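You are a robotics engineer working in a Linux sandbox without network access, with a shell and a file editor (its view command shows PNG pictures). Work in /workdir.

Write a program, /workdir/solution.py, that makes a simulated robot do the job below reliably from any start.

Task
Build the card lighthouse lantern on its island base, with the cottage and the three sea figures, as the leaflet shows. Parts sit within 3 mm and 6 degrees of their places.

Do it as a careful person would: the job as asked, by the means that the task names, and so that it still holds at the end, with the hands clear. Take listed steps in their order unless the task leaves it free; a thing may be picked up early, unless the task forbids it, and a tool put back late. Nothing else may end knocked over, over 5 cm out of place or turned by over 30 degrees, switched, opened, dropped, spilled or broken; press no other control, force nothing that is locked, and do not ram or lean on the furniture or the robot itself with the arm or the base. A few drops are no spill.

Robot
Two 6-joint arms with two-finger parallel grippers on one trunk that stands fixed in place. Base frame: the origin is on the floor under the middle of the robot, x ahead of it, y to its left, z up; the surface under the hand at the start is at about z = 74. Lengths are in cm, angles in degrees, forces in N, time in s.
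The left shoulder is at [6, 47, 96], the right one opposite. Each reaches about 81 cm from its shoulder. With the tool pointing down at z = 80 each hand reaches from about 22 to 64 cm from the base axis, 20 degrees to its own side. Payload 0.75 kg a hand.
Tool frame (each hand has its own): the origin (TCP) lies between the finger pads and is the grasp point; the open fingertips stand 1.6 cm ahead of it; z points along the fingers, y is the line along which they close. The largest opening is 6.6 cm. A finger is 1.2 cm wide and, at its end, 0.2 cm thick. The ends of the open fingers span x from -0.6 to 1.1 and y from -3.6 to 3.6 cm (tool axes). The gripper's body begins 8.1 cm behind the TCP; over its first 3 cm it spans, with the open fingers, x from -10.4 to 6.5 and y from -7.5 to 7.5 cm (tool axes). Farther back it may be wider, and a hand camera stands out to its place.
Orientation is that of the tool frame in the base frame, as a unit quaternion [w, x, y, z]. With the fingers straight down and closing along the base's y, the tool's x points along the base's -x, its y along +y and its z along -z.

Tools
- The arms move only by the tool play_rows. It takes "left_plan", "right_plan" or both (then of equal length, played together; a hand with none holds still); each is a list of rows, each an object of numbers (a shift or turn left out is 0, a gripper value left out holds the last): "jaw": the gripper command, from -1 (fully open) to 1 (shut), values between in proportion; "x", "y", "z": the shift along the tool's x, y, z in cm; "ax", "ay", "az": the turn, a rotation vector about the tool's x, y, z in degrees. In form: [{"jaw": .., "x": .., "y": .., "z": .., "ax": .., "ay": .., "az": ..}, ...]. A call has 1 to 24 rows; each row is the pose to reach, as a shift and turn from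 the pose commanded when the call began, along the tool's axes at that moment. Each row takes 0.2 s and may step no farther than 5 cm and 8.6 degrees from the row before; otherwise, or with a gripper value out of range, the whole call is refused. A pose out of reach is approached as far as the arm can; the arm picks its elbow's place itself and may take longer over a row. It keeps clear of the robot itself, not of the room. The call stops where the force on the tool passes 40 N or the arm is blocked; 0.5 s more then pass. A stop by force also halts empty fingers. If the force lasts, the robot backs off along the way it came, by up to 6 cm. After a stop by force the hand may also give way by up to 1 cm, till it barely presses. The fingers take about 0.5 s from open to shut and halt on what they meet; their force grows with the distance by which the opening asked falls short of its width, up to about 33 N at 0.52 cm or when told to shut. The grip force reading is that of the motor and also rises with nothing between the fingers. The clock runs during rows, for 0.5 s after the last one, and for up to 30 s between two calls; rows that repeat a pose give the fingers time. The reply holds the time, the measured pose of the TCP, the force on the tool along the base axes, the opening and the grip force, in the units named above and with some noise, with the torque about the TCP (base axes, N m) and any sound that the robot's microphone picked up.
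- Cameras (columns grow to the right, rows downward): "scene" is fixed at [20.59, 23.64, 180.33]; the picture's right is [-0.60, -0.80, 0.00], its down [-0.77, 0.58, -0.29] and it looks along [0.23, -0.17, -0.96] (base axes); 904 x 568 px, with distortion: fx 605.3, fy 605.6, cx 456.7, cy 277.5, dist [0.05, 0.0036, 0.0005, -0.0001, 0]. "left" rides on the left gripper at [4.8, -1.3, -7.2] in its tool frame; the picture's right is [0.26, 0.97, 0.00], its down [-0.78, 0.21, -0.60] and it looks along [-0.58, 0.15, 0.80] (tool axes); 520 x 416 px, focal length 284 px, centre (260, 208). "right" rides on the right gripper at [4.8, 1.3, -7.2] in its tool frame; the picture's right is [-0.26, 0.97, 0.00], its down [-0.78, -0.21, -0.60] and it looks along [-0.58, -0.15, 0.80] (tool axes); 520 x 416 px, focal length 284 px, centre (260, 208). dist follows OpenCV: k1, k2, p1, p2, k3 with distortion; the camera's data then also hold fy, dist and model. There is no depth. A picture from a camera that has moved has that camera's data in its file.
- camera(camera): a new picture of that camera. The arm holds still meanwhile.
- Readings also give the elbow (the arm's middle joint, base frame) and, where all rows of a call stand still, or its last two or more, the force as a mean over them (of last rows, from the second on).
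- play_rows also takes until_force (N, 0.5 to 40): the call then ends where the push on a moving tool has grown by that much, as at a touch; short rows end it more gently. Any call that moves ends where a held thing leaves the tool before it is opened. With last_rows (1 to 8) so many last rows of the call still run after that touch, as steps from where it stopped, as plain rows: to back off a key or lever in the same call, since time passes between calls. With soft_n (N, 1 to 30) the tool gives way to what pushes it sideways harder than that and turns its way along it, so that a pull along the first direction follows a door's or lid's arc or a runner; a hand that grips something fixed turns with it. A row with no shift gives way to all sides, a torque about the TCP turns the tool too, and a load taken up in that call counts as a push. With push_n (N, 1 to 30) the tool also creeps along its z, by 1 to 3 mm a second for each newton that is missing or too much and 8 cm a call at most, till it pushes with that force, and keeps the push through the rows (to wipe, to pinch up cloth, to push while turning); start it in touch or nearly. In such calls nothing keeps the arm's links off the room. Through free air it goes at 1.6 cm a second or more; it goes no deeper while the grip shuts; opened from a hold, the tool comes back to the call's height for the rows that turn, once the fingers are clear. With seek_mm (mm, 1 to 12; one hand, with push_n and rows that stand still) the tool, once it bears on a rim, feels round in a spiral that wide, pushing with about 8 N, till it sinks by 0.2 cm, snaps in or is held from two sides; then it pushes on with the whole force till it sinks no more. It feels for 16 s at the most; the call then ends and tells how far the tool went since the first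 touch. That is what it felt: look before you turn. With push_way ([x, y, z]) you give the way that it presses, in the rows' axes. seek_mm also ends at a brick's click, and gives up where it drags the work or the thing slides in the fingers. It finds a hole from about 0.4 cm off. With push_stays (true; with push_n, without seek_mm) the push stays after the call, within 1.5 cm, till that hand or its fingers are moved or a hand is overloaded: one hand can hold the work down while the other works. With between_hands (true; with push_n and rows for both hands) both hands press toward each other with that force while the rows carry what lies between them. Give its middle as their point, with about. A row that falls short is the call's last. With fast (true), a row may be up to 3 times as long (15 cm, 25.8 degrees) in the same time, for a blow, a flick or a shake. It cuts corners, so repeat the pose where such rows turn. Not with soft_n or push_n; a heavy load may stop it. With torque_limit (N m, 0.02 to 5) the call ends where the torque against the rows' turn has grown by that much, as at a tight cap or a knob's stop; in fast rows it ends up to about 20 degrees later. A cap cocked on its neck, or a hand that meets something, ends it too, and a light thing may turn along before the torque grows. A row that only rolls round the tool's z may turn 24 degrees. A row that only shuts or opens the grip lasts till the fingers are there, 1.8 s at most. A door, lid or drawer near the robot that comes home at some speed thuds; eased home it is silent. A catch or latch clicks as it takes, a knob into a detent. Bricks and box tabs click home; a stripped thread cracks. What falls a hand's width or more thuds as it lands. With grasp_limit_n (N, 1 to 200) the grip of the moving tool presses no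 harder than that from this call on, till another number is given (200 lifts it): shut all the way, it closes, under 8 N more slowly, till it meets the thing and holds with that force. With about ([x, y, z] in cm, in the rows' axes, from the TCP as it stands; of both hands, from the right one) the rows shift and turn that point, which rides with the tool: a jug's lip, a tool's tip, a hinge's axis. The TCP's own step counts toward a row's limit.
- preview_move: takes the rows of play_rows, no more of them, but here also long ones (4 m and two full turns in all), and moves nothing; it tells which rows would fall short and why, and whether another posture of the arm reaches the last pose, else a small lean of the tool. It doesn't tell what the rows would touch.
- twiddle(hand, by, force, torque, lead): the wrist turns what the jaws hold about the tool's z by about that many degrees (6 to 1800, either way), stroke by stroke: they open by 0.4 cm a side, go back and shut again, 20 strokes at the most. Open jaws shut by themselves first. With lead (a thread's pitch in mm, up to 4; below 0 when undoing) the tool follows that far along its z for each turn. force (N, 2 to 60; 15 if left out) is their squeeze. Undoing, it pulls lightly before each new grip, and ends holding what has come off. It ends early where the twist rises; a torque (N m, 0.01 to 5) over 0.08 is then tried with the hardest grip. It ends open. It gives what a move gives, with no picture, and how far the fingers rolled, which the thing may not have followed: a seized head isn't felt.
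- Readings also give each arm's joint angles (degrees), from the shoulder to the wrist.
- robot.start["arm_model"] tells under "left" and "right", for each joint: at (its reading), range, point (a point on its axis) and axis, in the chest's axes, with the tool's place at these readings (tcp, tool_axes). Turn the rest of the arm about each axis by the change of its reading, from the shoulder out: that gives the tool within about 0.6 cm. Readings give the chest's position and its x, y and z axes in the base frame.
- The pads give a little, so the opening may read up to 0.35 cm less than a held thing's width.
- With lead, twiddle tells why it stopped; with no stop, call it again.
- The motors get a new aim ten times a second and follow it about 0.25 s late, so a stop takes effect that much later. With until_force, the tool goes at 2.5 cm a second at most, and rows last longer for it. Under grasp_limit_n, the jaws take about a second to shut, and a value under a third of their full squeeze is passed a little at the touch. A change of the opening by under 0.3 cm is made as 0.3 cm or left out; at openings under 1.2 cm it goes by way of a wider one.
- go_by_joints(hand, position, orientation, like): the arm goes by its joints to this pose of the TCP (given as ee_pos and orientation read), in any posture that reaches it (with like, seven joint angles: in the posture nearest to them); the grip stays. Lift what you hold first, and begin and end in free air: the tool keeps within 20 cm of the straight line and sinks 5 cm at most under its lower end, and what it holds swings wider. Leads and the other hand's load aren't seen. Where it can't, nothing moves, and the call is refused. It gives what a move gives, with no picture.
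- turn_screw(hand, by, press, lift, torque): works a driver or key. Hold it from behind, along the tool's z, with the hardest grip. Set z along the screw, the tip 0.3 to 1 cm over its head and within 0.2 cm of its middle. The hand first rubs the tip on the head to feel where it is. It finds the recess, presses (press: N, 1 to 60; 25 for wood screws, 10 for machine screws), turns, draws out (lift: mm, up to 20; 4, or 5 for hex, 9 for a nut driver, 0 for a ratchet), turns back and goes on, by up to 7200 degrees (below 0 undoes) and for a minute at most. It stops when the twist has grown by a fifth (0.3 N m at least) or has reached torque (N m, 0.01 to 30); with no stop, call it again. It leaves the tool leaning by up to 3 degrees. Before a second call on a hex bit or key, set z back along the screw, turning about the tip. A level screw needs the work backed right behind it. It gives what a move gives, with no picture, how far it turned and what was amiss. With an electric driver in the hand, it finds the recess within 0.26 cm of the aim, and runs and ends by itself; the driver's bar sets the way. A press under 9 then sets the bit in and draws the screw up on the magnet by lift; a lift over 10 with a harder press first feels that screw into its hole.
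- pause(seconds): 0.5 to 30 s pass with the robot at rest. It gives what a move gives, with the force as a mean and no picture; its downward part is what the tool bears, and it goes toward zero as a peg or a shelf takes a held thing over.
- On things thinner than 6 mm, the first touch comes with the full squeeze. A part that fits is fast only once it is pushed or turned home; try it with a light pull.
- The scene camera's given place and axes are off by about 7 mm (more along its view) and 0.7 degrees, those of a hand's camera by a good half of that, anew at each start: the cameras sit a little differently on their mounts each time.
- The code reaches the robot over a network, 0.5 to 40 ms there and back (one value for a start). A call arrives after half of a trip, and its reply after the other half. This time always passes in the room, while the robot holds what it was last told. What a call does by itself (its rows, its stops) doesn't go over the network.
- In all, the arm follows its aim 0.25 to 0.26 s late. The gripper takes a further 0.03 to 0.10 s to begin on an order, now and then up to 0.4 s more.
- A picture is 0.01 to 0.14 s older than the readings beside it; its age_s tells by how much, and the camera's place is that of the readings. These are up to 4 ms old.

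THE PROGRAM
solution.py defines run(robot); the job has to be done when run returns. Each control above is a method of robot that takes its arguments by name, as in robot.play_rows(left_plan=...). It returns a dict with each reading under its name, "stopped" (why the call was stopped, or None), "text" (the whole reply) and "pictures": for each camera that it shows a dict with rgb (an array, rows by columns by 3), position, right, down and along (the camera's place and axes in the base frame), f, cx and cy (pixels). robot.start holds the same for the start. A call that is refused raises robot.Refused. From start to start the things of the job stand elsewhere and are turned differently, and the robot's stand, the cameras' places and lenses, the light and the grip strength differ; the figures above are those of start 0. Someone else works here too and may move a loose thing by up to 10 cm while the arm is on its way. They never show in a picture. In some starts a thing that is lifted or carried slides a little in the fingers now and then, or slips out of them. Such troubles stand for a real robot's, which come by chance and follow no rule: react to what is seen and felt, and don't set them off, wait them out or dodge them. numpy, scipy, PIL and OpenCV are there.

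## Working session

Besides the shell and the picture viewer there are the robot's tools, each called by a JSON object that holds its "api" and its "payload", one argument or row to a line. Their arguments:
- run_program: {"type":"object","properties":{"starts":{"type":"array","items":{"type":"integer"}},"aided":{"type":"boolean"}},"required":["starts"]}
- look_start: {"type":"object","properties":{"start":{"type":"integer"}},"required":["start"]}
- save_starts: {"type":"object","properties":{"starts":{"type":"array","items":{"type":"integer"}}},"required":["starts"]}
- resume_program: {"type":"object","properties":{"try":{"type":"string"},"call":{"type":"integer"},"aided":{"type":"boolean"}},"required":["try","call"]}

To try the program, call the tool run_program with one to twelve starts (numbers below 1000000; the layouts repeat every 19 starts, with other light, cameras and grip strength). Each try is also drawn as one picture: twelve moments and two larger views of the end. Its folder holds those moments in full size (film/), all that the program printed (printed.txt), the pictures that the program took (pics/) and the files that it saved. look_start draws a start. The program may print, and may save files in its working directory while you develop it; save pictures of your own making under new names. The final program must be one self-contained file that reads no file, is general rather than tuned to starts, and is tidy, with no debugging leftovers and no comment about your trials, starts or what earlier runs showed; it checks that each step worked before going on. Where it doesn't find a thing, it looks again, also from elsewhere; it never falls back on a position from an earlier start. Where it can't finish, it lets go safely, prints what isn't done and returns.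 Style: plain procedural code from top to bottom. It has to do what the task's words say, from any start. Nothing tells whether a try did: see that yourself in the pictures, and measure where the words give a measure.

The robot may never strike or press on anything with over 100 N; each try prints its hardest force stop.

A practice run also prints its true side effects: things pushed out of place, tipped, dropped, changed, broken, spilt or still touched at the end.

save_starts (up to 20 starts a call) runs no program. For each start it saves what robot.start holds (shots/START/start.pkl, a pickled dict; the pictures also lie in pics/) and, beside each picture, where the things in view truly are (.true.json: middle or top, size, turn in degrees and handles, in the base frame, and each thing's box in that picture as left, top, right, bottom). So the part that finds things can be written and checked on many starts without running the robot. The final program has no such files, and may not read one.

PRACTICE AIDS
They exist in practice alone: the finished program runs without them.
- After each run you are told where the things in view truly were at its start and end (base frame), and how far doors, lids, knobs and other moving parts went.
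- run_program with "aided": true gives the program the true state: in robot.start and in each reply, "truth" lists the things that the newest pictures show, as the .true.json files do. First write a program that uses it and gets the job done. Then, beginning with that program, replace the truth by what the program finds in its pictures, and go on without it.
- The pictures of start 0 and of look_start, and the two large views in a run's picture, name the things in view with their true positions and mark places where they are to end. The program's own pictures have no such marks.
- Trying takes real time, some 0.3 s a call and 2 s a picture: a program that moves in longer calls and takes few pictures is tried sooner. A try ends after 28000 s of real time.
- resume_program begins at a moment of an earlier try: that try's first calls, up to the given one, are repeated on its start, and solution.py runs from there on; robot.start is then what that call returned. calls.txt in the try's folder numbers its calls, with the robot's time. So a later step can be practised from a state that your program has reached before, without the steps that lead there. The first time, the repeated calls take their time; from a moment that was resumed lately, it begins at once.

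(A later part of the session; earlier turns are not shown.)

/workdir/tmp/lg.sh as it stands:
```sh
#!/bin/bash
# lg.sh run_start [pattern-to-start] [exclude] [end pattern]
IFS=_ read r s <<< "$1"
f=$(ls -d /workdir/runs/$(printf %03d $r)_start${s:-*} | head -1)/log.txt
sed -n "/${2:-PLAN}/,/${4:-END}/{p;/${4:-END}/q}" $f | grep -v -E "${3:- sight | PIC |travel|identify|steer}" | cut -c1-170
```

{"api": "run_program", "payload": {
  "starts": [23,25,29,30,31,32,37,21,24,28],
  "aided": true
}}

```text
start 23: the program ran to its end; ended at 996 s after 765 calls; force stops 0; side effects: none; picture: runs/023_start23/film.png
truly, at the start (base frame, cm): widest tower drum middle [54.4, 11.3, 76.5], turned 20.0 degrees; wide tower drum middle [52.8, 34.4, 75.6], turned -81.0 degrees; medium tower drum middle [64.6, 18.1, 75.6], turned -178.0 degrees; narrow tower drum middle [41.0, 35.6, 75.6], turned -144.0 degrees; narrowest tower drum middle [33.8, 0.1, 76.5], turned 82.0 degrees; tower gallery middle [28.3, 16.1, 75.9], turned 95.0 degrees; battery tea light middle [37.0, 28.8, 75.5], turned 70.0 degrees; lantern glazing middle [53.4, 21.2, 76.9], turned -84.0 degrees; lantern dome middle [44.4, 11.3, 76.8], turned -115.0 degrees; cottage gable middle [55.5, -26.0, 78.5], turned -90.0 degrees; cottage gable middle [55.5, -35.5, 78.5], turned -90.0 degrees; cottage wall middle [48.0, -25.4, 76.9], turned -90.0 degrees; cottage wall middle [48.0, -35.4, 76.9], turned -90.0 degrees; cottage roof middle [32.4, -14.7, 77.4], turned -3.0 degrees; whale figure middle [40.0, -26.2, 77.2], turned -90.0 degrees; seahorse figure middle [40.0, -35.5, 78.1], turned -90.0 degrees
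truly, at the end (base frame, cm): widest tower drum middle [49.8, -0.8, 78.1], turned 51.0 degrees; wide tower drum middle [49.9, -0.8, 80.7], turned 15.0 degrees; medium tower drum middle [49.9, -0.8, 83.3], turned -173.0 degrees; narrow tower drum middle [50.0, -0.7, 85.9], turned -43.0 degrees; narrowest tower drum middle [50.0, -0.7, 88.5], turned 148.0 degrees; tower gallery middle [50.1, -0.7, 90.5], turned -53.0 degrees; battery tea light middle [50.0, -0.6, 92.0], turned -82.0 degrees; lantern glazing middle [50.1, -0.6, 92.5], turned -173.0 degrees; lantern dome middle [50.1, -0.6, 95.8], turned -17.0 degrees; cottage gable middle [49.9, -14.9, 79.1], turned 180.0 degrees; cottage gable middle [50.0, -9.3, 79.1], turned 0.0 degrees; cottage wall middle [48.0, -12.1, 78.5], turned 90.0 degrees; cottage wall middle [51.9, -12.1, 78.5], turned 90.0 degrees; cottage roof middle [49.9, -12.3, 82.6], turned 90.0 degrees; whale figure middle [43.0, 0.5, 77.8], turned -91.0 degrees; seahorse figure middle [43.0, -6.9, 78.7], turned -90.0 degrees
Setback: things by the roof are not where they were
Setback: the roof is not seen in the hand
The lighthouse, the cottage and the figures are in place.

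start 25: the program ran to its end; ended at 2786 s after 768 calls; force stops 0; side effects: none; picture: runs/023_start25/film.png
truly, at the start (base frame, cm): widest tower drum middle [54.8, 13.0, 76.5], turned -90.0 degrees; wide tower drum middle [67.6, 17.0, 75.6], turned 117.0 degrees; medium tower drum middle [27.8, 16.2, 76.5], turned 5.0 degrees; narrow tower drum middle [49.3, 32.5, 75.6], turned 105.0 degrees; narrowest tower drum middle [28.6, 2.8, 76.5], turned -46.0 degrees; tower gallery middle [35.6, 32.9, 75.0], turned -147.0 degrees; battery tea light middle [48.0, 25.9, 76.4], turned 27.0 degrees; lantern glazing middle [37.0, 19.8, 76.9], turned -40.0 degrees; lantern dome middle [28.7, -7.0, 76.8], turned 144.0 degrees; cottage gable middle [55.5, -26.0, 78.5], turned -90.0 degrees; cottage gable middle [55.5, -35.5, 78.5], turned -90.0 degrees; cottage wall middle [48.0, -25.4, 76.9], turned -90.0 degrees; cottage wall middle [48.0, -35.4, 76.9], turned -90.0 degrees; cottage roof middle [29.9, -18.0, 77.3], turned 90.0 degrees; whale figure middle [40.0, -26.2, 77.2], turned -90.0 degrees; seahorse figure middle [40.0, -35.5, 78.1], turned -90.0 degrees
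truly, at the end (base frame, cm): widest tower drum middle [54.8, 13.0, 76.5], turned -90.0 degrees; wide tower drum middle [67.6, 17.0, 75.6], turned 117.0 degrees; medium tower drum middle [27.8, 16.2, 76.5], turned 5.0 degrees; narrow tower drum middle [49.3, 32.5, 75.6], turned 105.0 degrees; narrowest tower drum middle [28.6, 2.8, 76.5], turned -46.0 degrees; tower gallery middle [35.6, 32.9, 75.0], turned -147.0 degrees; battery tea light middle [48.0, 25.9, 76.4], turned 27.0 degrees; lantern glazing middle [37.0, 19.8, 76.9], turned -40.0 degrees; lantern dome middle [28.7, -7.0, 76.8], turned 144.0 degrees; cottage gable middle [51.7, -14.4, 77.1], turned 174.0 degrees; cottage gable middle [51.3, -7.8, 77.0], turned -1.0 degrees; cottage wall middle [48.2, -12.2, 78.5], turned 89.0 degrees; cottage wall middle [53.8, -8.5, 80.1], turned 179.0 degrees; cottage roof middle [49.9, -12.2, 81.0], turned -89.0 degrees; whale figure middle [40.0, -26.2, 77.2], turned -90.0 degrees; seahorse figure middle [40.0, -35.5, 78.1], turned -90.0 degrees
Setback: the wall is not where it was put
Setback: the roof is not where it was put
Setback: things by the roof are not where they were
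Setback: the roof is not found
Setback: the roof is not found
Setback: the roof is not found
Setback: the roof is not found
Setback: the roof is not found
Setback: the roof is not found
Not done: roof, drum1, drum2, drum3, drum4, drum5, gallery, light, glazing, dome, whale, seahorse, boat

start 29: the program ran to its end; ended at 837 s after 673 calls; force stops 0; side effects: none; picture: runs/023_start29/film.png
truly, at the start (base frame, cm): widest tower drum middle [47.6, 38.7, 75.6], turned -106.0 degrees; wide tower drum middle [42.1, 27.5, 76.5], turned -166.0 degrees; medium tower drum middle [64.0, 37.7, 75.6], turned 1.0 degrees; narrow tower drum middle [55.1, 27.2, 76.5], turned 174.0 degrees; narrowest tower drum middle [76.3, 25.4, 75.6], turned -20.0 degrees; tower gallery middle [32.4, 30.3, 75.7], turned -68.0 degrees; battery tea light middle [29.6, 9.3, 75.5], turned 81.0 degrees; lantern glazing middle [58.0, 15.1, 76.9], turned -110.0 degrees; lantern dome middle [39.0, 8.8, 76.8], turned 115.0 degrees; cottage gable middle [60.5, -21.0, 78.5], turned -90.0 degrees; cottage gable middle [60.5, -30.5, 78.5], turned -90.0 degrees; cottage wall middle [53.0, -20.4, 76.9], turned -90.0 degrees; cottage wall middle [53.0, -30.4, 76.9], turned -90.0 degrees; cottage roof middle [35.2, -1.1, 77.4], turned -141.0 degrees; whale figure middle [45.0, -21.2, 77.2], turned -90.0 degrees; seahorse figure middle [45.0, -30.5, 78.1], turned -90.0 degrees
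truly, at the end (base frame, cm): widest tower drum middle [54.7, 4.1, 78.1], turned 120.0 degrees; wide tower drum middle [54.8, 4.1, 80.7], turned 76.0 degrees; medium tower drum middle [54.8, 4.1, 83.3], turned -74.0 degrees; narrow tower drum middle [54.9, 4.1, 85.9], turned 69.0 degrees; narrowest tower drum middle [54.9, 4.1, 88.5], turned -3.0 degrees; tower gallery middle [54.8, 4.1, 90.5], turned 122.0 degrees; cottage gable middle [54.8, -10.0, 79.1], turned -179.0 degrees; cottage gable middle [54.9, -4.6, 79.1], turned -180.0 degrees; cottage wall middle [52.9, -7.3, 78.5], turned -90.0 degrees; cottage wall middle [56.8, -7.3, 78.5], turned -90.0 degrees; cottage roof middle [54.9, -7.3, 82.6], turned 90.0 degrees; whale figure middle [47.9, 5.4, 77.8], turned -90.0 degrees; seahorse figure middle [47.9, -2.0, 78.7], turned -90.0 degrees; boat figure middle [47.8, -9.8, 78.7], turned -90.0 degrees; lighthouse project board middle [48.0, -2.0, 74.9], turned -90.0 degrees; island base middle [52.5, -2.1, 76.0], turned -90.0 degrees
The lighthouse, the cottage and the figures are in place.

start 30: the program ran to its end; ended at 1004 s after 815 calls; force stops 0; side effects: none; picture: runs/023_start30/film.png
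truly, at the start (base frame, cm): widest tower drum middle [48.7, 26.2, 76.5], turned -29.0 degrees; wide tower drum middle [31.3, 31.3, 76.5], turned -104.0 degrees; medium tower drum middle [59.7, 33.3, 76.3], turned -116.0 degrees; narrow tower drum middle [31.5, 22.5, 76.5], turned -90.0 degrees; narrowest tower drum middle [28.8, 10.7, 76.5], turned -77.0 degrees; tower gallery middle [31.3, 40.8, 75.0], turned -49.0 degrees; battery tea light middle [57.2, 9.9, 76.4], turned -26.0 degrees; lantern glazing middle [50.1, 37.7, 76.5], turned -124.0 degrees; lantern dome middle [40.1, 41.5, 75.9], turned 48.0 degrees; cottage gable middle [55.5, -16.0, 78.5], turned -90.0 degrees; cottage gable middle [55.5, -25.5, 78.5], turned -90.0 degrees; cottage wall middle [48.0, -15.4, 76.9], turned -90.0 degrees; cottage wall middle [48.0, -25.4, 76.9], turned -90.0 degrees; cottage roof middle [29.8, -9.2, 77.4], turned 14.0 degrees; whale figure middle [40.0, -16.2, 77.2], turned -90.0 degrees; seahorse figure middle [40.0, -25.5, 78.1], turned -90.0 degrees
truly, at the end (base frame, cm): widest tower drum middle [49.6, 9.2, 78.1], turned -51.0 degrees; wide tower drum middle [49.6, 9.2, 80.7], turned 34.0 degrees; medium tower drum middle [49.5, 9.2, 83.3], turned -165.0 degrees; narrow tower drum middle [49.5, 9.2, 85.9], turned 50.0 degrees; narrowest tower drum middle [49.5, 9.2, 88.5], turned 50.0 degrees; tower gallery middle [49.4, 9.3, 90.5], turned 34.0 degrees; battery tea light middle [49.5, 9.3, 92.0], turned -49.0 degrees; lantern glazing middle [49.4, 9.3, 92.5], turned 95.0 degrees; lantern dome middle [49.3, 9.2, 95.8], turned 125.0 degrees; cottage gable middle [49.9, -4.9, 79.1], turned 180.0 degrees; cottage gable middle [49.9, 0.6, 79.1], turned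 180.0 degrees; cottage wall middle [47.9, -2.1, 78.5], turned -90.0 degrees; cottage wall middle [51.9, -2.1, 78.5], turned 90.0 degrees; cottage roof middle [49.9, -2.2, 82.6], turned -90.0 degrees; whale figure middle [42.9, 10.4, 77.8], turned -90.0 degrees; seahorse figure middle [42.8, 3.0, 78.7], turned -90.0 degrees
Setback: the roof is not where it was put
The lighthouse, the cottage and the figures are in place.

start 31: the program ran to its end; ended at 986 s after 776 calls; force stops 0; side effects: none; picture: runs/023_start31/film.png
truly, at the start (base frame, cm): widest tower drum middle [46.2, 17.7, 76.5], turned -76.0 degrees; wide tower drum middle [33.3, 7.9, 76.5], turned -169.0 degrees; medium tower drum middle [48.1, 7.3, 76.5], turned 39.0 degrees; narrow tower drum middle [43.2, 32.8, 75.6], turned 78.0 degrees; narrowest tower drum middle [34.4, 27.5, 75.6], turned -61.0 degrees; tower gallery middle [55.2, 27.3, 75.0], turned -59.0 degrees; battery tea light middle [62.8, -23.5, 76.4], turned 55.0 degrees; lantern glazing middle [67.3, 18.3, 76.0], turned 90.0 degrees; lantern dome middle [30.7, -4.2, 76.4], turned 62.0 degrees; cottage gable middle [60.5, -31.0, 78.5], turned -90.0 degrees; cottage gable middle [60.5, -40.5, 78.5], turned -90.0 degrees; cottage wall middle [53.0, -30.4, 76.9], turned -90.0 degrees; cottage wall middle [53.0, -40.4, 76.9], turned -90.0 degrees; cottage roof middle [40.6, -14.4, 77.4], turned -90.0 degrees; whale figure middle [45.0, -31.2, 77.2], turned -90.0 degrees; boat figure middle [37.0, -32.1, 78.1], turned -90.0 degrees
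truly, at the end (base frame, cm): widest tower drum middle [54.8, -5.9, 78.1], turned -180.0 degrees; wide tower drum middle [54.9, -5.8, 80.7], turned 133.0 degrees; medium tower drum middle [54.9, -5.9, 83.3], turned 35.0 degrees; narrow tower drum middle [55.0, -5.9, 85.9], turned -70.0 degrees; narrowest tower drum middle [55.0, -5.9, 88.5], turned 176.0 degrees; tower gallery middle [55.0, -5.9, 90.5], turned -165.0 degrees; battery tea light middle [55.1, -5.9, 92.0], turned 20.0 degrees; lantern glazing middle [55.1, -5.9, 92.5], turned 105.0 degrees; lantern dome middle [55.1, -5.9, 95.8], turned -62.0 degrees; cottage gable middle [54.9, -20.1, 79.1], turned 180.0 degrees; cottage gable middle [54.9, -14.5, 79.1], turned -180.0 degrees; cottage wall middle [52.9, -17.3, 78.5], turned -90.0 degrees; cottage wall middle [56.9, -17.3, 78.5], turned -89.0 degrees; cottage roof middle [54.9, -17.4, 82.6], turned 90.0 degrees; whale figure middle [48.0, -4.6, 77.8], turned -90.0 degrees; seahorse figure middle [48.0, -12.0, 78.7], turned -90.0 degrees
The lighthouse, the cottage and the figures are in place.

start 32: the program ran to its end; ended at 1030 s after 696 calls; force stops 0; side effects: none; picture: runs/023_start32/film.png
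truly, at the start (base frame, cm): widest tower drum middle [59.8, 18.0, 76.5], turned -90.0 degrees; wide tower drum middle [47.5, 36.4, 75.6], turned 60.0 degrees; medium tower drum middle [51.2, 15.9, 76.5], turned 19.0 degrees; narrow tower drum middle [31.0, 12.6, 76.2], turned -108.0 degrees; narrowest tower drum middle [65.2, 36.7, 75.6], turned 144.0 degrees; tower gallery middle [31.5, 29.2, 75.8], turned -90.0 degrees; battery tea light middle [67.0, 26.0, 75.2], turned -83.0 degrees; lantern glazing middle [40.5, 27.1, 76.9], turned 29.0 degrees; lantern dome middle [52.0, 24.3, 76.8], turned -117.0 degrees; cottage gable middle [60.5, -21.0, 78.5], turned -90.0 degrees; cottage gable middle [60.5, -30.5, 78.5], turned -90.0 degrees; cottage wall middle [53.0, -20.4, 76.9], turned -90.0 degrees; cottage wall middle [53.0, -30.4, 76.9], turned -90.0 degrees; cottage roof middle [37.9, 2.8, 77.4], turned -23.0 degrees; whale figure middle [45.0, -21.2, 77.2], turned -90.0 degrees; seahorse figure middle [45.0, -30.5, 78.1], turned -90.0 degrees
truly, at the end (base frame, cm): widest tower drum middle [56.2, 1.0, 78.5], turned -75.0 degrees; wide tower drum middle [56.3, 0.7, 81.0], turned 160.0 degrees; medium tower drum middle [42.1, 15.4, 76.5], turned 0.0 degrees; narrow tower drum middle [30.9, 12.6, 76.2], turned -108.0 degrees; narrowest tower drum middle [65.2, 36.7, 75.6], turned 144.0 degrees; tower gallery middle [31.5, 29.2, 75.8], turned -90.0 degrees; battery tea light middle [67.0, 26.0, 75.2], turned -83.0 degrees; lantern glazing middle [40.5, 27.1, 76.9], turned 29.0 degrees; lantern dome middle [52.0, 24.3, 76.8], turned -117.0 degrees; cottage gable middle [54.9, -10.0, 79.1], turned 179.0 degrees; cottage gable middle [55.0, -4.4, 79.1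], turned 179.0 degrees; cottage wall middle [53.0, -7.2, 78.5], turned -90.0 degrees; cottage wall middle [56.9, -7.2, 78.5], turned -91.0 degrees; cottage roof middle [55.0, -7.3, 82.6], turned -90.0 degrees; whale figure middle [45.0, -21.2, 77.2], turned -90.0 degrees; seahorse figure middle [45.0, -30.5, 78.1], turned -90.0 degrees
Setback: the drum3 is not where it was put
Setback: the drum3 is not where it was put
Setback: the drum3 is not where it was put
Setback: the drum3 is not where it was put
Setback: the drum3 is not where it was put
Setback: the drum3 is not where it was put
Not done: drum3, drum4, drum5, gallery, light, glazing, dome, whale, seahorse, boat

start 37: the program ran to its end; ended at 1058 s after 898 calls; force stops 0; side effects: none; picture: runs/023_start37/film.png
truly, at the start (base frame, cm): widest tower drum middle [54.8, 18.0, 76.5], turned -90.0 degrees; wide tower drum middle [30.9, 37.9, 75.6], turned -42.0 degrees; medium tower drum middle [59.9, 34.5, 75.6], turned 27.0 degrees; narrow tower drum middle [28.1, 22.0, 76.5], turned 140.0 degrees; narrowest tower drum middle [40.2, 27.4, 76.5], turned -47.0 degrees; tower gallery middle [51.2, 39.9, 75.0], turned 163.0 degrees; battery tea light middle [54.0, 26.7, 76.4], turned 114.0 degrees; lantern glazing middle [47.3, 27.0, 76.9], turned -90.0 degrees; lantern dome middle [31.0, -0.1, 76.8], turned 128.0 degrees; cottage gable middle [55.5, -21.0, 78.5], turned -90.0 degrees; cottage gable middle [55.5, -30.5, 78.5], turned -90.0 degrees; cottage wall middle [48.0, -20.4, 76.9], turned -90.0 degrees; cottage wall middle [48.0, -30.4, 76.9], turned -90.0 degrees; cottage roof middle [33.4, -12.4, 77.4], turned -55.0 degrees; whale figure middle [40.0, -21.2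, 77.2], turned -90.0 degrees; seahorse figure middle [40.0, -30.5, 78.1], turned -90.0 degrees
truly, at the end (base frame, cm): widest tower drum middle [49.7, 4.2, 78.1], turned -121.0 degrees; wide tower drum middle [49.8, 4.2, 80.7], turned 152.0 degrees; medium tower drum middle [49.8, 4.2, 83.3], turned -16.0 degrees; narrow tower drum middle [49.9, 4.2, 85.9], turned 3.0 degrees; narrowest tower drum middle [49.9, 4.3, 88.5], turned 141.0 degrees; tower gallery middle [50.0, 4.3, 90.5], turned -108.0 degrees; battery tea light middle [49.9, 4.3, 92.0], turned -10.0 degrees; lantern glazing middle [50.0, 4.3, 92.5], turned 132.0 degrees; lantern dome middle [50.0, 4.3, 95.8], turned 61.0 degrees; cottage gable middle [49.9, -10.0, 79.1], turned -180.0 degrees; cottage wall middle [47.9, -7.3, 78.5], turned 90.0 degrees; cottage wall middle [51.9, -7.3, 78.5], turned 89.0 degrees; cottage roof middle [49.9, -7.4, 82.6], turned 89.0 degrees; whale figure middle [42.9, 5.4, 77.8], turned -90.0 degrees; seahorse figure middle [42.9, -2.1, 78.7], turned -90.0 degrees; boat figure middle [42.9, -9.8, 78.7], turned -90.0 degrees
The lighthouse, the cottage and the figures are in place.

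start 21: the program ran to its end; ended at 1190 s after 813 calls; force stops 0; side effects: none; picture: runs/023_start21/film.png
truly, at the start (base frame, cm): widest tower drum middle [59.8, 18.0, 76.5], turned -90.0 degrees; wide tower drum middle [46.2, 26.6, 76.5], turned 7.0 degrees; medium tower drum middle [37.4, 12.0, 76.5], turned -110.0 degrees; narrow tower drum middle [51.0, 40.3, 75.6], turned -175.0 degrees; narrowest tower drum middle [74.6, 26.8, 75.6], turned -124.0 degrees; tower gallery middle [37.2, 29.5, 75.9], turned 81.0 degrees; battery tea light middle [54.0, 17.0, 76.4], turned -60.0 degrees; lantern glazing middle [61.4, 37.7, 76.0], turned -156.0 degrees; lantern dome middle [34.2, 19.7, 76.8], turned 3.0 degrees; cottage gable middle [60.5, -21.0, 78.5], turned -90.0 degrees; cottage gable middle [60.5, -30.5, 78.5], turned -90.0 degrees; cottage wall middle [53.0, -20.4, 76.9], turned -90.0 degrees; cottage wall middle [53.0, -30.4, 76.9], turned -90.0 degrees; cottage roof middle [32.5, -1.4, 77.4], turned 164.0 degrees; whale figure middle [45.0, -21.2, 77.2], turned -90.0 degrees; seahorse figure middle [45.0, -30.5, 78.1], turned -90.0 degrees
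truly, at the end (base frame, cm): widest tower drum middle [54.7, 4.2, 78.1], turned -136.0 degrees; wide tower drum middle [54.8, 4.2, 80.7], turned -143.0 degrees; medium tower drum middle [54.8, 4.3, 83.3], turned 32.0 degrees; narrow tower drum middle [54.8, 4.3, 85.9], turned -76.0 degrees; narrowest tower drum middle [54.9, 4.4, 88.5], turned -125.0 degrees; tower gallery middle [54.9, 4.3, 90.5], turned -128.0 degrees; battery tea light middle [55.0, 4.4, 92.0], turned -2.0 degrees; lantern glazing middle [55.0, 4.4, 92.5], turned 81.0 degrees; lantern dome middle [55.1, 4.4, 95.8], turned -157.0 degrees; cottage gable middle [54.9, -9.9, 79.1], turned 179.0 degrees; cottage gable middle [54.8, -4.4, 79.1], turned 180.0 degrees; cottage wall middle [52.9, -7.2, 78.5], turned -89.0 degrees; cottage wall middle [56.9, -7.2, 78.5], turned -90.0 degrees; cottage roof middle [54.9, -7.2, 82.6], turned -89.0 degrees; whale figure middle [47.9, 5.5, 77.8], turned -90.0 degrees; seahorse figure middle [47.9, -2.0, 78.7], turned -90.0 degrees
Setback: the glazing is not where it was put
The lighthouse, the cottage and the figures are in place.

start 24: the program ran to its end; ended at 872 s after 686 calls; force stops 0; side effects: none; picture: runs/023_start24/film.png
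truly, at the start (base frame, cm): widest tower drum middle [47.7, 33.0, 76.1], turned -108.0 degrees; wide tower drum middle [40.1, 14.6, 76.5], turned 116.0 degrees; medium tower drum middle [61.7, 30.8, 76.5], turned -175.0 degrees; narrow tower drum middle [30.5, 12.1, 76.2], turned -101.0 degrees; narrowest tower drum middle [52.2, 14.4, 76.5], turned -132.0 degrees; tower gallery middle [32.4, 25.3, 75.9], turned -87.0 degrees; battery tea light middle [33.9, 38.8, 75.5], turned 33.0 degrees; lantern glazing middle [72.8, 28.8, 76.0], turned -64.0 degrees; lantern dome middle [40.2, 5.1, 76.8], turned 1.0 degrees; cottage gable middle [60.5, -21.0, 78.5], turned -90.0 degrees; cottage gable middle [60.5, -30.5, 78.5], turned -90.0 degrees; cottage wall middle [53.0, -20.4, 76.9], turned -90.0 degrees; cottage wall middle [53.0, -30.4, 76.9], turned -90.0 degrees; cottage roof middle [34.0, -4.2, 77.4], turned 46.0 degrees; whale figure middle [45.0, -21.1, 77.2], turned -90.0 degrees; seahorse figure middle [45.0, -30.5, 78.1], turned -90.0 degrees
truly, at the end (base frame, cm): widest tower drum middle [54.6, 4.2, 78.1], turned 100.0 degrees; wide tower drum middle [54.7, 4.2, 80.7], turned -117.0 degrees; medium tower drum middle [54.7, 4.3, 83.3], turned -137.0 degrees; narrow tower drum middle [54.8, 4.3, 85.9], turned 35.0 degrees; narrowest tower drum middle [54.8, 4.2, 88.5], turned -69.0 degrees; tower gallery middle [54.8, 4.2, 90.5], turned 93.0 degrees; battery tea light middle [54.8, 4.2, 92.0], turned -108.0 degrees; lantern glazing middle [54.8, 4.2, 92.5], turned -104.0 degrees; lantern dome middle [54.9, 4.2, 95.8], turned 84.0 degrees; cottage gable middle [54.9, -9.9, 79.1], turned -180.0 degrees; cottage gable middle [54.9, -4.4, 79.1], turned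 180.0 degrees; cottage wall middle [52.9, -7.2, 78.5], turned -90.0 degrees; cottage wall middle [56.9, -7.2, 78.5], turned -90.0 degrees; cottage roof middle [54.9, -7.2, 82.6], turned 90.0 degrees; whale figure middle [47.9, 5.4, 77.8], turned -90.0 degrees; seahorse figure middle [47.9, -2.0, 78.7], turned -90.0 degrees
The lighthouse, the cottage and the figures are in place.

start 28: the program ran to its end; ended at 994 s after 839 calls; force stops 0; side effects: none; picture: runs/023_start28/film.png
truly, at the start (base frame, cm): widest tower drum middle [60.3, 27.8, 76.5], turned -145.0 degrees; wide tower drum middle [38.2, 36.4, 75.6], turned -21.0 degrees; medium tower drum middle [71.2, 27.9, 75.6], turned 71.0 degrees; narrow tower drum middle [34.3, 12.5, 76.5], turned -54.0 degrees; narrowest tower drum middle [35.7, 2.6, 76.5], turned -159.0 degrees; tower gallery middle [31.6, 25.7, 75.8], turned -17.0 degrees; battery tea light middle [62.7, -8.4, 76.4], turned -10.0 degrees; lantern glazing middle [59.4, 40.8, 76.0], turned -16.0 degrees; lantern dome middle [49.2, 36.5, 75.9], turned 1.0 degrees; cottage gable middle [60.5, -21.0, 78.5], turned -90.0 degrees; cottage gable middle [60.5, -30.5, 78.5], turned -90.0 degrees; cottage wall middle [53.0, -20.4, 76.9], turned -90.0 degrees; cottage wall middle [53.0, -30.4, 76.9], turned -90.0 degrees; cottage roof middle [33.6, -9.1, 77.4], turned 43.0 degrees; whale figure middle [45.0, -21.1, 77.2], turned -90.0 degrees; seahorse figure middle [45.0, -30.5, 78.1], turned -90.0 degrees
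truly, at the end (base frame, cm): widest tower drum middle [54.7, 4.2, 78.1], turned 131.0 degrees; wide tower drum middle [54.7, 4.2, 80.7], turned -153.0 degrees; medium tower drum middle [54.8, 4.2, 83.3], turned 54.0 degrees; narrow tower drum middle [54.8, 4.3, 85.9], turned -171.0 degrees; narrowest tower drum middle [54.8, 4.2, 88.5], turned 140.0 degrees; tower gallery middle [54.8, 4.3, 90.5], turned 104.0 degrees; cottage gable middle [54.9, -10.0, 79.1], turned 180.0 degrees; cottage gable middle [54.9, -4.5, 79.1], turned 180.0 degrees; cottage wall middle [52.9, -7.2, 78.5], turned -90.0 degrees; cottage wall middle [56.9, -7.2, 78.5], turned -90.0 degrees; cottage roof middle [54.9, -7.4, 82.6], turned 90.0 degrees; whale figure middle [47.9, 5.4, 77.8], turned -90.0 degrees; seahorse figure middle [47.9, -2.0, 78.7], turned -90.0 degrees; boat figure middle [47.9, -9.6, 78.7], turned -90.0 degrees; lighthouse project board middle [48.0, -2.0, 74.9], turned -90.0 degrees; island base middle [52.5, -2.0, 76.0], turned -90.0 degrees
Setback: the roof is not where it was put
The lighthouse, the cottage and the figures are in place.
```

```bash
cd /workdir; bash tmp/lg.sh 23_25 "PLAN wall a" " sight | PIC |travel|identify|steer|ease|descent" "PLAN roof" | head -120
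```

```text
120|412|819 PLAN wall a 0.13 right 10.00 True [51.54 -12.47 76.46]
130|428|828   grasp miss [-0.01 0.05 -0.03 -0.34 0.26 0.12] ([48.0, -35.4, 76.9], -90.0, 90)
131|430|833   gripped wall a 0.10
136|443|850   watch 2.36 [-11.54 8.94 9.29] 1
141|448|858   seen wall a [0.42 0.23 -1.28] [-0.20 -0.87 0.33] ([51.7, -12.2, 84.7], 90.0, 90)
147|453|866   seen wall a [0.02 0.03 0.08] [-0.03 -0.09 -0.14] ([51.8, -12.2, 83.1], 90.0, 90)
148|455|868   dipped wall a [0.16 0.18 0.20]
149|455|870   lowered wall a [-0.02 0.04 -0.61]
150|456|872   lowered wall a [-0.16 -0.10 -0.11]
152|456|879   straddling [-0.01 -0.21 0.54] ([51.9, -12.0, 80.9], 90.0, 90)
153|459|884   lowered wall a [0.10 0.04 -1.76]
154|459|887     stir 0 [-0.02 0.07 -1.56]
155|460|889   lowered wall a [-0.19 -0.17 -0.98]
156|461|891     stir 0 [-0.18 -0.22 -0.68]
157|462|893   lowered wall a [-0.12 -0.17 -0.13]
158|462|895   lowered wall a [-0.14 -0.08 0.02]
160|462|898   in wall a [-0.21 -0.02 -0.03] [35.04 50.07 57.67 8.13 64.80 -56.80] ([52.0, -12.1, 78.6], 89.0, 91)
165|469|907   left wall a True [-0.15 -0.00 0.00] [0.18 0.06 0.32] ([51.9, -12.1, 78.5], 90.0, 90)
165|469|908 PLAN wall b 0.01 right 5.00 True [47.70 -12.44 76.46]
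176|484|918   grasp miss [-0.00 -0.10 0.06 0.21 -0.51 -0.17] ([48.0, -25.4, 76.9], -90.0, 90)
177|486|923   gripped wall b 0.10
186|502|948   seen wall b [0.36 0.38 -1.35] [0.23 -1.06 -0.10] ([47.9, -12.3, 85.1], 90.0, 90)
191|507|955   seen wall b [0.00 -0.06 -0.05] [-0.19 0.10 -0.19] ([48.0, -12.0, 83.6], 90.0, 89)
192|508|956   dipped wall b [0.07 0.09 0.12]
193|509|958   lowered wall b [0.06 -0.06 -0.65]
194|510|960   lowered wall b [0.02 -0.11 -0.03]
195|510|961   straddling [0.04 -0.15 -0.06] ([47.9, -12.0, 81.2], 90.0, 90)
196|511|964   lowered wall b [-0.08 -0.23 -0.18]
197|512|966     stir 0 [-0.14 -0.31 -2.35]
198|512|968   lowered wall b [-0.08 -0.37 -2.22]
199|513|971     stir 0 [-0.12 -0.41 -2.21]
200|514|973     stir 1 [-0.13 -0.46 -2.22]
201|515|976     stir 2 [0.02 -0.31 -2.20]
202|516|978     stir 3 [-0.00 -0.09 -2.20]
203|516|981     stir 4 [-0.03 -0.04 -2.21]
204|517|983     stir 5 [-0.11 -0.03 -2.20]
205|518|986     stir 6 [-0.20 -0.36 -2.20]
206|518|989     stir 7 [-0.16 -0.51 -2.18]
207|519|992     stir 8 [-0.00 -0.40 -2.22]
208|520|994     stir 9 [0.07 -0.14 -2.19]
209|521|996     stir 10 [-0.06 0.14 -2.22]
210|522|999     stir 11 [-0.21 0.07 -2.17]
212|523|1005   lowered wall b [-0.09 -0.17 -2.23]
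213|524|1007     stir 0 [-0.09 -0.47 -2.25]
214|524|1010     stir 1 [-0.09 -0.58 -2.23]
215|525|1013     stir 2 [0.10 -0.49 -2.22]
216|526|1015     stir 3 [0.12 -0.30 -2.22]
217|527|1017     stir 4 [0.07 -0.11 -2.21]
218|528|1020     stir 5 [-0.03 -0.08 -2.27]
219|528|1022     stir 6 [-0.08 -0.15 -2.25]
220|529|1025     stir 7 [-0.08 -0.32 -2.23]
221|530|1027     stir 8 [-0.02 -0.34 -2.23]
222|530|1030     stir 9 [0.16 -0.14 -2.23]
223|531|1032     stir 10 [-0.01 0.02 -2.26]
224|532|1034     stir 11 [-0.09 0.01 -2.23]
224|532|1034   in wall b [-0.09 0.01 -2.23] [39.12 44.22 65.39 3.44 65.37 -51.01] ([48.1, -12.1, 80.5], 89.0, 92)
228|537|1046   left wall b False [0.00 0.00 -0.00] [-0.00 0.00 -0.00] ([48.0, -11.6, 80.4], 90.0, 90)
232|545|1052   left wall b True [-0.05 -0.45 1.86] [0.10 -0.47 -0.38] ([48.0, -11.6, 80.4], 90.0, 90)
236|553|1057   left wall b True [0.04 -0.57 1.95] [0.10 -0.12 0.08] ([48.0, -11.6, 80.4], 90.0, 90)
236|553|1057 TROUBLE the wall is not where it was put
236|553|1058 PLAN wall b 0.03 right 5.00 True [47.70 -12.44 76.46]
246|563|1065   grasp miss [0.08 0.02 -0.05 -0.46 -0.05 0.05] ([48.0, -11.6, 80.4], 90.0, 90)
247|565|1071   gripped wall b 0.10
253|571|1085   seen wall b [0.35 0.34 -1.52] [-0.65 -0.01 -0.19] ([48.0, -12.3, 85.3], 90.0, 90)
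256|573|1089   seen wall b [-0.01 -0.02 0.01] [-0.28 0.30 -0.14] ([48.1, -12.1, 83.8], 90.0, 89)
257|574|1091   dipped wall b [0.11 0.12 0.16]
258|575|1093   lowered wall b [0.10 0.09 -0.58]
259|576|1094   lowered wall b [0.04 0.05 -0.04]
260|576|1095   straddling [0.05 0.06 -0.06] ([48.0, -12.2, 81.5], 90.0, 91)
261|577|1099   lowered wall b [-0.01 -0.14 -0.62]
262|578|1101     stir 0 [-0.15 -0.33 -2.92]
263|578|1103     stir 1 [-0.14 -0.42 -2.89]
264|579|1105     stir 2 [0.19 -0.25 -2.85]
265|580|1107     stir 3 [0.21 -0.08 -2.85]
266|581|1109     stir 4 [0.02 0.31 -2.87]
267|582|1111     stir 5 [-0.22 0.18 -2.86]
268|582|1113     stir 6 [-0.26 -0.33 -2.85]
269|583|1115     stir 7 [-0.01 -0.48 -2.80]
270|584|1117     stir 8 [0.33 -0.23 -2.79]
271|584|1119     stir 9 [0.34 -0.01 -2.81]
272|585|1122     stir 10 [0.07 0.32 -2.82]
273|586|1124     stir 11 [-0.48 0.14 -2.85]
274|587|1126   lowered wall b [-0.31 -0.03 -2.77]
275|588|1128     stir 0 [-0.30 -0.18 -2.75]
276|588|1130     stir 1 [-0.14 -0.32 -2.70]
277|589|1131     stir 2 [0.10 -0.29 -2.66]
278|590|1133     stir 3 [0.28 -0.15 -2.67]
279|590|1135     stir 4 [0.12 0.05 -2.71]
280|591|1137     stir 5 [-0.20 -0.10 -2.70]
281|592|1139     stir 6 [-0.21 -0.25 -2.60]
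282|593|1141     stir 7 [-0.02 -0.40 -2.48]
283|593|1143     stir 8 [0.33 -0.25 -2.45]
284|594|1144     stir 9 [0.48 0.07 -2.47]
285|595|1146     stir 10 [0.14 0.48 -2.44]
286|596|1148     stir 11 [-0.50 0.72 -1.84]
287|596|1149   lowered wall b [0.20 0.09 -0.93]
288|597|1152   lowered wall b [0.19 0.15 -0.43]
289|598|1153   lowered wall b [0.03 0.03 -0.38]
290|599|1156     stir 0 [-0.12 -0.06 -0.36]
291|599|1158     stir 1 [-0.16 -0.09 -0.35]
292|600|1160     stir 2 [-0.03 -0.09 -0.33]
293|601|1162     stir 3 [0.22 0.02 -0.33]
294|602|1164     stir 4 [0.19 0.05 -0.31]
295|602|1167     stir 5 [0.02 0.05 -0.31]
296|603|1169     stir 6 [-0.46 -0.20 -0.28]
297|604|1172     stir 7 [-0.29 -0.24 -0.28]
298|605|1174     stir 8 [0.38 -0.23 -0.19]
299|605|1175     stir 9 [0.52 0.01 -0.18]
300|606|1177     stir 10 [0.28 0.40 -0.22]
301|607|1179     stir 11 [-0.43 0.32 -0.16]
303|608|1184   lowered wall b [-0.33 0.11 -0.35]
304|609|1186     stir 0 [-0.36 0.10 -0.35]
305|610|1188     stir 1 [-0.33 0.09 -0.35]
306|611|1190     stir 2 [0.29 -0.05 -0.28]
307|611|1191     stir 3 [0.50 0.01 -0.16]
308|612|1193     stir 4 [0.48 0.04 -0.18]
309|613|1194     stir 5 [-0.02 -0.03 -0.17]
310|614|1196     stir 6 [-0.12 -0.08 -0.13]
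311|614|1197   lowered wall b [-0.14 -0.10 -0.12]
312|615|1199   lowered wall b [-0.02 -0.11 -0.12]
```

View /workdir/runs/023_start25/film.png

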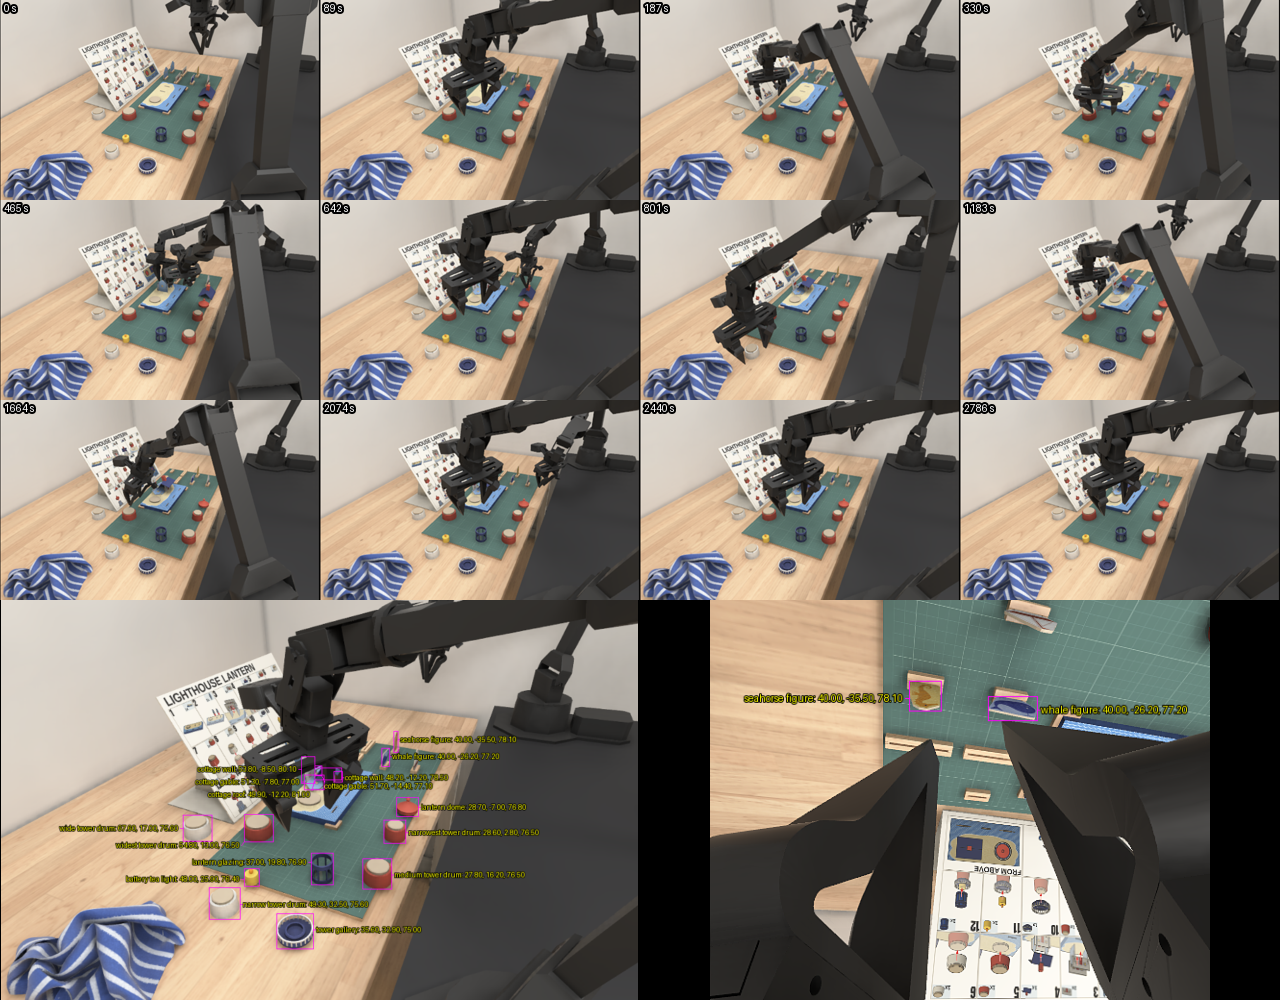

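```bash
cd /workdir; bash tmp/lg.sh 23_25 "PLAN wall b" "identify" "stir 1 " | tail -62; grep -c identify runs/023_start25/log.txt; bash tmp/lg.sh 23_25 "mount" " sight |vanished|travel" "PLAN" | cut -c1-120 | tail -70
```

```text
168|477|912   sight right boat 0.88 116 [0.08 0.09 0.16 -1.49 2.27 1.55] sd [1.35 1.35 0.92 18.02 18.01 18.02]
170|479|914    steer [0.01 0.06 0.00] [0.05 0.24 -0.06 -0.06 0.18 -0.10]
171|479|914 PIC 55 right [1.05 1.03 1.07]
171|479|914   sight right island 1.00 60 [0.00 -0.01 0.01 0.13 0.05 0.01] sd [0.09 0.05 0.09 0.20 0.18 0.19]
171|479|915   sight right wall b 0.99 168 [0.01 -0.04 -0.10 -0.16 -0.12 -0.10] sd [0.03 0.05 0.12 0.61 0.30 0.27]
171|479|915   sight right wall b 0.99 169 [-0.00 -0.02 -0.04 -0.06 -0.07 -0.06] sd [0.01 0.03 0.08 0.45 0.23 0.21]
171|479|915   sight right whale 0.88 97 [0.03 -0.00 0.01 -0.22 0.21 0.03] sd [0.08 0.05 0.16 0.58 0.61 0.49]
171|479|915   sight right seahorse 0.97 123 [-0.02 -0.01 -0.02 -0.10 0.15 -0.12] sd [0.04 0.04 0.06 0.34 0.29 0.38]
171|479|915   sight right boat 0.95 41 [0.02 -0.00 0.01 -0.05 0.59 0.06] sd [0.14 0.06 0.12 0.59 1.26 0.66]
172|481|916     ease [-0.09 1.19 0.00 0.00 -1.09 0.00] [0.07 0.19 -0.16 -0.13 0.53 0.01]
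172|481|916    descent [0.06 0.14 -0.07]
173|481|917     ease [-0.03 1.00 0.00 0.00 -1.13 0.00] [0.03 0.09 -0.09 -0.03 0.26 -0.00]
173|481|917    descent [0.03 0.07 -0.03]
174|482|917     ease [-0.02 0.93 0.00 0.00 -0.90 0.00] [0.02 0.13 0.01 0.02 0.32 0.01]
174|482|917    descent [0.06 0.16 -0.11]
175|483|918     ease [-0.03 -0.13 0.00 0.00 -0.38 0.00] [-0.05 0.08 0.01 0.23 0.26 -0.20]
175|483|918    descent [0.03 0.13 -0.07]
176|484|918     ease [-0.04 -0.09 0.00 0.00 -0.28 0.00] [0.04 -0.06 -0.02 -0.23 -0.14 0.11]
176|484|918    descent [-0.00 -0.10 0.06]
176|484|918   grasp miss [-0.00 -0.10 0.06 0.21 -0.51 -0.17] ([48.0, -25.4, 76.9], -90.0, 90)
177|486|923   gripped wall b 0.10
178|488|927 travel right [39.11 39.84 63.29 3.77 71.38 -51.41] None
179|492|932 travel right [39.11 39.84 63.29 3.77 71.38 -51.41] 3
185|502|944 PIC 56 right [1.19 1.17 1.20]
185|502|944   sight right island 0.98 287 [0.04 0.01 -0.11 -0.21 -0.67 -0.09] sd [0.10 0.09 0.08 0.26 0.26 0.26]
185|502|944   sight right gable b 0.88 84 [0.05 0.04 0.02 0.05 0.08 -0.12] sd [0.02 0.02 0.03 0.21 0.28 0.20]
185|502|944   sight right gable a 0.90 66 [-0.02 -0.02 -0.02 0.10 0.07 -0.10] sd [0.02 0.01 0.03 0.17 0.20 0.18]
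185|502|944   sight right wall b 0.56 65 [-0.01 -0.06 0.04 -0.08 -0.11 -0.21] sd [0.05 0.19 0.17 3.55 0.90 0.90]
185|502|945   sight right wall b 0.15 38 [1.19 -0.30 0.11 6.16 18.49 3.11] sd [0.37 0.41 0.35 6.97 6.07 6.07]
186|502|946 PIC 57 right [1.07 1.06 1.09]
186|502|947   sight right island 0.98 294 [0.00 0.03 0.07 0.01 -0.33 -0.09] sd [0.02 0.02 0.03 0.10 0.13 0.11]
186|502|947   sight right gable b 0.87 92 [0.05 0.04 0.03 0.01 0.05 -0.17] sd [0.02 0.01 0.03 0.17 0.25 0.17]
186|502|947   sight right gable a 0.85 67 [-0.01 -0.00 -0.01 0.10 0.08 -0.10] sd [0.01 0.01 0.02 0.16 0.18 0.17]
186|502|948   sight right wall b 0.65 73 [-0.00 -0.03 -0.14 -0.06 0.00 -0.18] sd [0.37 0.68 0.59 12.19 6.10 6.10]
186|502|948   seen wall b [0.36 0.38 -1.35] [0.23 -1.06 -0.10] ([47.9, -12.3, 85.1], 90.0, 90)
188|505|951    steer [0.02 0.07 -0.01] [0.11 0.11 0.20 -0.12 -0.22 0.07]
190|507|953    steer [-0.02 -0.04 -0.02] [0.10 0.07 0.31 -0.11 -0.29 0.15]
191|507|953 PIC 58 right [1.11 1.09 1.12]
191|507|954   sight right island 0.96 270 [0.02 -0.06 -0.01 -0.08 -0.20 -0.06] sd [0.03 0.03 0.03 0.12 0.13 0.12]
191|507|954   sight right gable a 0.89 53 [-0.01 -0.01 -0.01 0.06 0.04 -0.07] sd [0.01 0.02 0.02 0.16 0.18 0.17]
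191|507|954   sight right gable b 0.93 98 [0.04 0.02 0.02 0.01 0.00 -0.09] sd [0.02 0.02 0.03 0.16 0.24 0.16]
191|507|955   sight right wall b 0.60 71 [-0.01 -0.03 0.01 0.21 -0.21 0.04] sd [0.02 0.05 0.13 0.85 0.39 0.40]
191|507|955   seen wall b [0.00 -0.06 -0.05] [-0.19 0.10 -0.19] ([48.0, -12.0, 83.6], 90.0, 89)
192|508|956     ease [-0.00 0.88 0.00 0.00 0.00 0.00] [-0.02 -0.05 0.36 -0.10 -0.35 -0.01]
192|508|956   dipped wall b [0.07 0.09 0.12]
193|509|958     ease [0.03 0.78 0.00 0.00 -0.73 0.00] [0.14 0.13 -0.08 -0.12 0.03 0.19]
193|509|958   lowered wall b [0.06 -0.06 -0.65]
194|510|960     ease [-0.09 0.70 0.00 0.00 -0.47 0.00] [0.09 -0.02 -0.01 0.04 -0.12 0.01]
194|510|960   lowered wall b [0.02 -0.11 -0.03]
195|510|960 PIC 59 right [1.02 1.00 1.03]
195|510|961   sight right island 0.97 304 [0.01 -0.05 -0.04 -0.03 -0.13 -0.09] sd [0.03 0.03 0.03 0.11 0.13 0.11]
195|510|961   sight right gable a 0.89 8 [0.01 -0.02 -0.01 -0.02 -0.01 -0.01] sd [0.01 0.02 0.02 0.15 0.17 0.16]
195|510|961   sight right gable b 0.90 108 [0.05 -0.01 0.02 0.00 -0.10 0.01] sd [0.02 0.02 0.02 0.15 0.23 0.15]
195|510|961   sight right wall b 0.64 73 [-0.01 -0.02 0.01 0.01 -0.12 -0.02] sd [0.01 0.03 0.11 0.51 0.28 0.27]
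195|510|961   straddling [0.04 -0.15 -0.06] ([47.9, -12.0, 81.2], 90.0, 90)
196|511|964     ease [-0.15 0.75 0.00 0.00 -0.34 0.00] [0.15 -0.18 -0.01 -0.04 -0.36 0.02]
196|511|964   lowered wall b [-0.08 -0.23 -0.18]
197|512|966     stir 0 [-0.14 -0.31 -2.35]
198|512|968     ease [-0.16 0.84 0.00 0.00 0.00 0.00] [0.16 -0.71 0.01 0.20 -0.10 -0.02]
198|512|968   lowered wall b [-0.08 -0.37 -2.22]
199|513|971     stir 0 [-0.12 -0.41 -2.21]
200|514|973     stir 1 [-0.13 -0.46 -2.22]
591
33|211|525   identify [58.50 37.25 76.70] False drum4 0.03 0.02
33|211|535   identify [59.25 42.00 76.70] True drum4 0.12 0.10
33|211|549   identify [58.50 37.25 76.70] True drum4 0.13 0.13
36|229|557 PIC 15 right [0.99 0.97 1.00]
36|229|559   identify [47.75 -34.00 76.70] False wall 0.90 0.26
38|233|562 PIC 16 right [1.10 1.09 1.12]
38|233|563   identify [62.00 14.75 76.70] False drum4 0.82 0.00
38|233|569   identify [62.00 14.75 76.70] True drum4 0.00 0.00
40|244|574 PIC 17 right [0.98 0.96 0.99]
42|250|579 PIC 18 right [1.05 1.04 1.08]
42|250|581   identify [40.00 -35.25 76.70] False seahorse 0.82 0
42|250|581   identify [76.50 -25.25 76.70] False drum2 0.00 0.00
42|250|581   identify [72.75 -26.75 76.70] False drum2 0.00 0.00
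42|250|582   identify [68.75 -28.00 76.70] False drum4 0.00 0.00
42|250|582   identify [64.75 -29.25 76.70] False drum4 0.00 0.00
42|250|583   identify [72.50 -31.50 76.70] False drum2 0.00 0.00
42|250|583   identify [60.75 -30.25 76.70] False drum4 0.05 0.04
42|250|583   identify [76.50 -25.25 76.70] True drum2 0.00 0.00
42|250|583   identify [72.75 -26.75 76.70] True drum2 0.00 0.00
42|250|593   identify [68.75 -28.00 76.70] True drum2 0.00 0.00
42|250|599   identify [64.75 -29.25 76.70] True drum4 0.02 0.00
42|250|608   identify [72.50 -31.50 76.70] True drum4 0.01 0.00
42|250|620   identify [60.75 -30.25 76.70] True drum2 0.39 0.28
44|277|630 PIC 19 right [0.96 0.93 0.96]
46|280|633 PIC 20 right [0.97 0.96 1.00]
46|280|635   identify [85.75 -30.75 76.70] False drum4 0.00 0.00
46|280|636   identify [81.75 -30.75 76.70] False drum2 0.00 0.00
46|280|637   identify [77.75 -30.50 76.70] False drum2 0.00 0.00
46|280|638   identify [73.75 -30.25 76.70] False drum2 0.00 0.00
46|280|639   identify [69.75 -30.50 76.70] False drum4 0.00 0.00
46|280|640   identify [65.75 -30.25 76.70] False drum4 0.00 0.00
46|280|646   identify [85.75 -30.75 76.70] True drum2 0.24 0.16
46|280|652   identify [81.75 -30.75 76.70] True drum2 0.25 0.14
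46|280|661   identify [77.75 -30.50 76.70] True drum2 0.28 0.24
46|280|669   identify [73.75 -30.25 76.70] True drum4 0.08 0.07
46|280|674   identify [69.75 -30.50 76.70] True drum4 0.17 0.14
46|280|678   identify [65.75 -30.25 76.70] True drum2 0.00 0.00
49|314|693 PIC 21 left [0.84 0.83 0.84]
49|314|694   identify [64.00 18.25 76.70] False drum4 0.68 0.00
49|314|695   identify [68.00 19.00 76.70] False drum4 0.68 0.00
49|314|704   identify [64.00 18.25 76.70] True drum2 0.85 0.67
49|314|704 FOUND island [47.28 -7.24 75.98] [-0.03 -0.00 -0.46] 0.76 None
49|314|704 FOUND gallery [35.64 32.72 74.97] [-0.19 0.03 0.26] 0.93 ([35.6, 32.9, 75.0], -147.0, 0)
49|314|704 FOUND glazing [37.01 19.65 76.87] [-0.19 -0.18 -0.26] 0.91 ([37.0, 19.8, 76.9], -40.0, 0)
49|314|704 FOUND drum3 [27.76 16.11 76.51] [0.40 -0.04 0.36] 0.92 ([27.8, 16.2, 76.5], 5.0, 0)
49|314|704 FOUND drum4 [49.35 32.19 75.56] [-0.16 0.04 -0.57] 0.84 ([49.3, 32.5, 75.6], 105.0, 0)
49|314|704 FOUND light [48.07 25.59 76.31] [-0.15 -0.94 1.56] 0.80 ([48.0, 25.9, 76.4], 27.0, 0)
49|314|704 FOUND drum1 [54.74 12.67 76.48] [0.08 -0.30 -0.88] 0.88 ([54.8, 13.0, 76.5], -90.0, 0)
49|314|704 FOUND dome [28.47 -7.18 76.71] [4.74 -0.12 -2.30] 0.88 ([28.7, -7.0, 76.8], 144.0, 0)
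49|314|704 FOUND gable a [55.12 -26.32 78.51] [-0.16 0.29 -0.48] 0.84 ([55.5, -26.0, 78.5], -90.0, 90)
49|314|704 FOUND wall a [47.60 -25.64 77.01] [-0.40 -0.58 -0.69] 0.92 ([48.0, -25.4, 76.9], -90.0, 90)
49|314|704 FOUND roof [29.55 -18.03 77.24] [-0.39 -2.48 -0.44] 0.81 ([29.9, -18.0, 77.3], 90.0, 2)
49|314|704 FOUND whale [39.63 -26.33 77.25] [-0.65 0.21 -0.64] 0.94 ([40.0, -26.2, 77.2], -90.0, 90)
49|314|704 FOUND boat [31.59 -27.25 77.95] [-0.51 -0.34 0.32] 0.89 None
49|314|704 FOUND gable b [55.05 -35.79 78.50] [-0.11 0.35 -0.56] 0.87 ([55.5, -35.5, 78.5], -90.0, 90)
49|314|704 FOUND drum5 [28.42 2.68 76.51] [1.02 -0.08 2.32] 0.93 ([28.6, 2.8, 76.5], -46.0, 0)
49|314|704 FOUND wall b [47.49 -35.63 77.07] [-0.10 -0.33 -0.53] 0.90 ([48.0, -35.4, 76.9], -90.0, 90)
49|314|704 FOUND seahorse [39.53 -35.68 78.15] [0.86 -0.46 -0.01] 0.82 ([40.0, -35.5, 78.1], -90.0, 90)
49|314|704 FOUND drum2 [67.31 16.66 75.70] [0.36 0.20 88.96] 0.85 ([67.6, 17.0, 75.6], 117.0, 0)
49|314|704   outlook roof 0.14
49|314|704   outlook drum1 0.26
49|314|705   outlook drum2 1.37
49|314|705   outlook drum3 0.27
49|314|706   outlook drum4 0.29
49|314|706   outlook drum5 0.30
49|314|707   outlook gallery 0.63
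49|314|708   outlook light 1.03
49|314|708   outlook glazing 0.37
49|314|710   outlook dome 0.47
49|314|710 PLAN gable a 0.06 right 10.00 True [49.64 -9.70 75.46]
```

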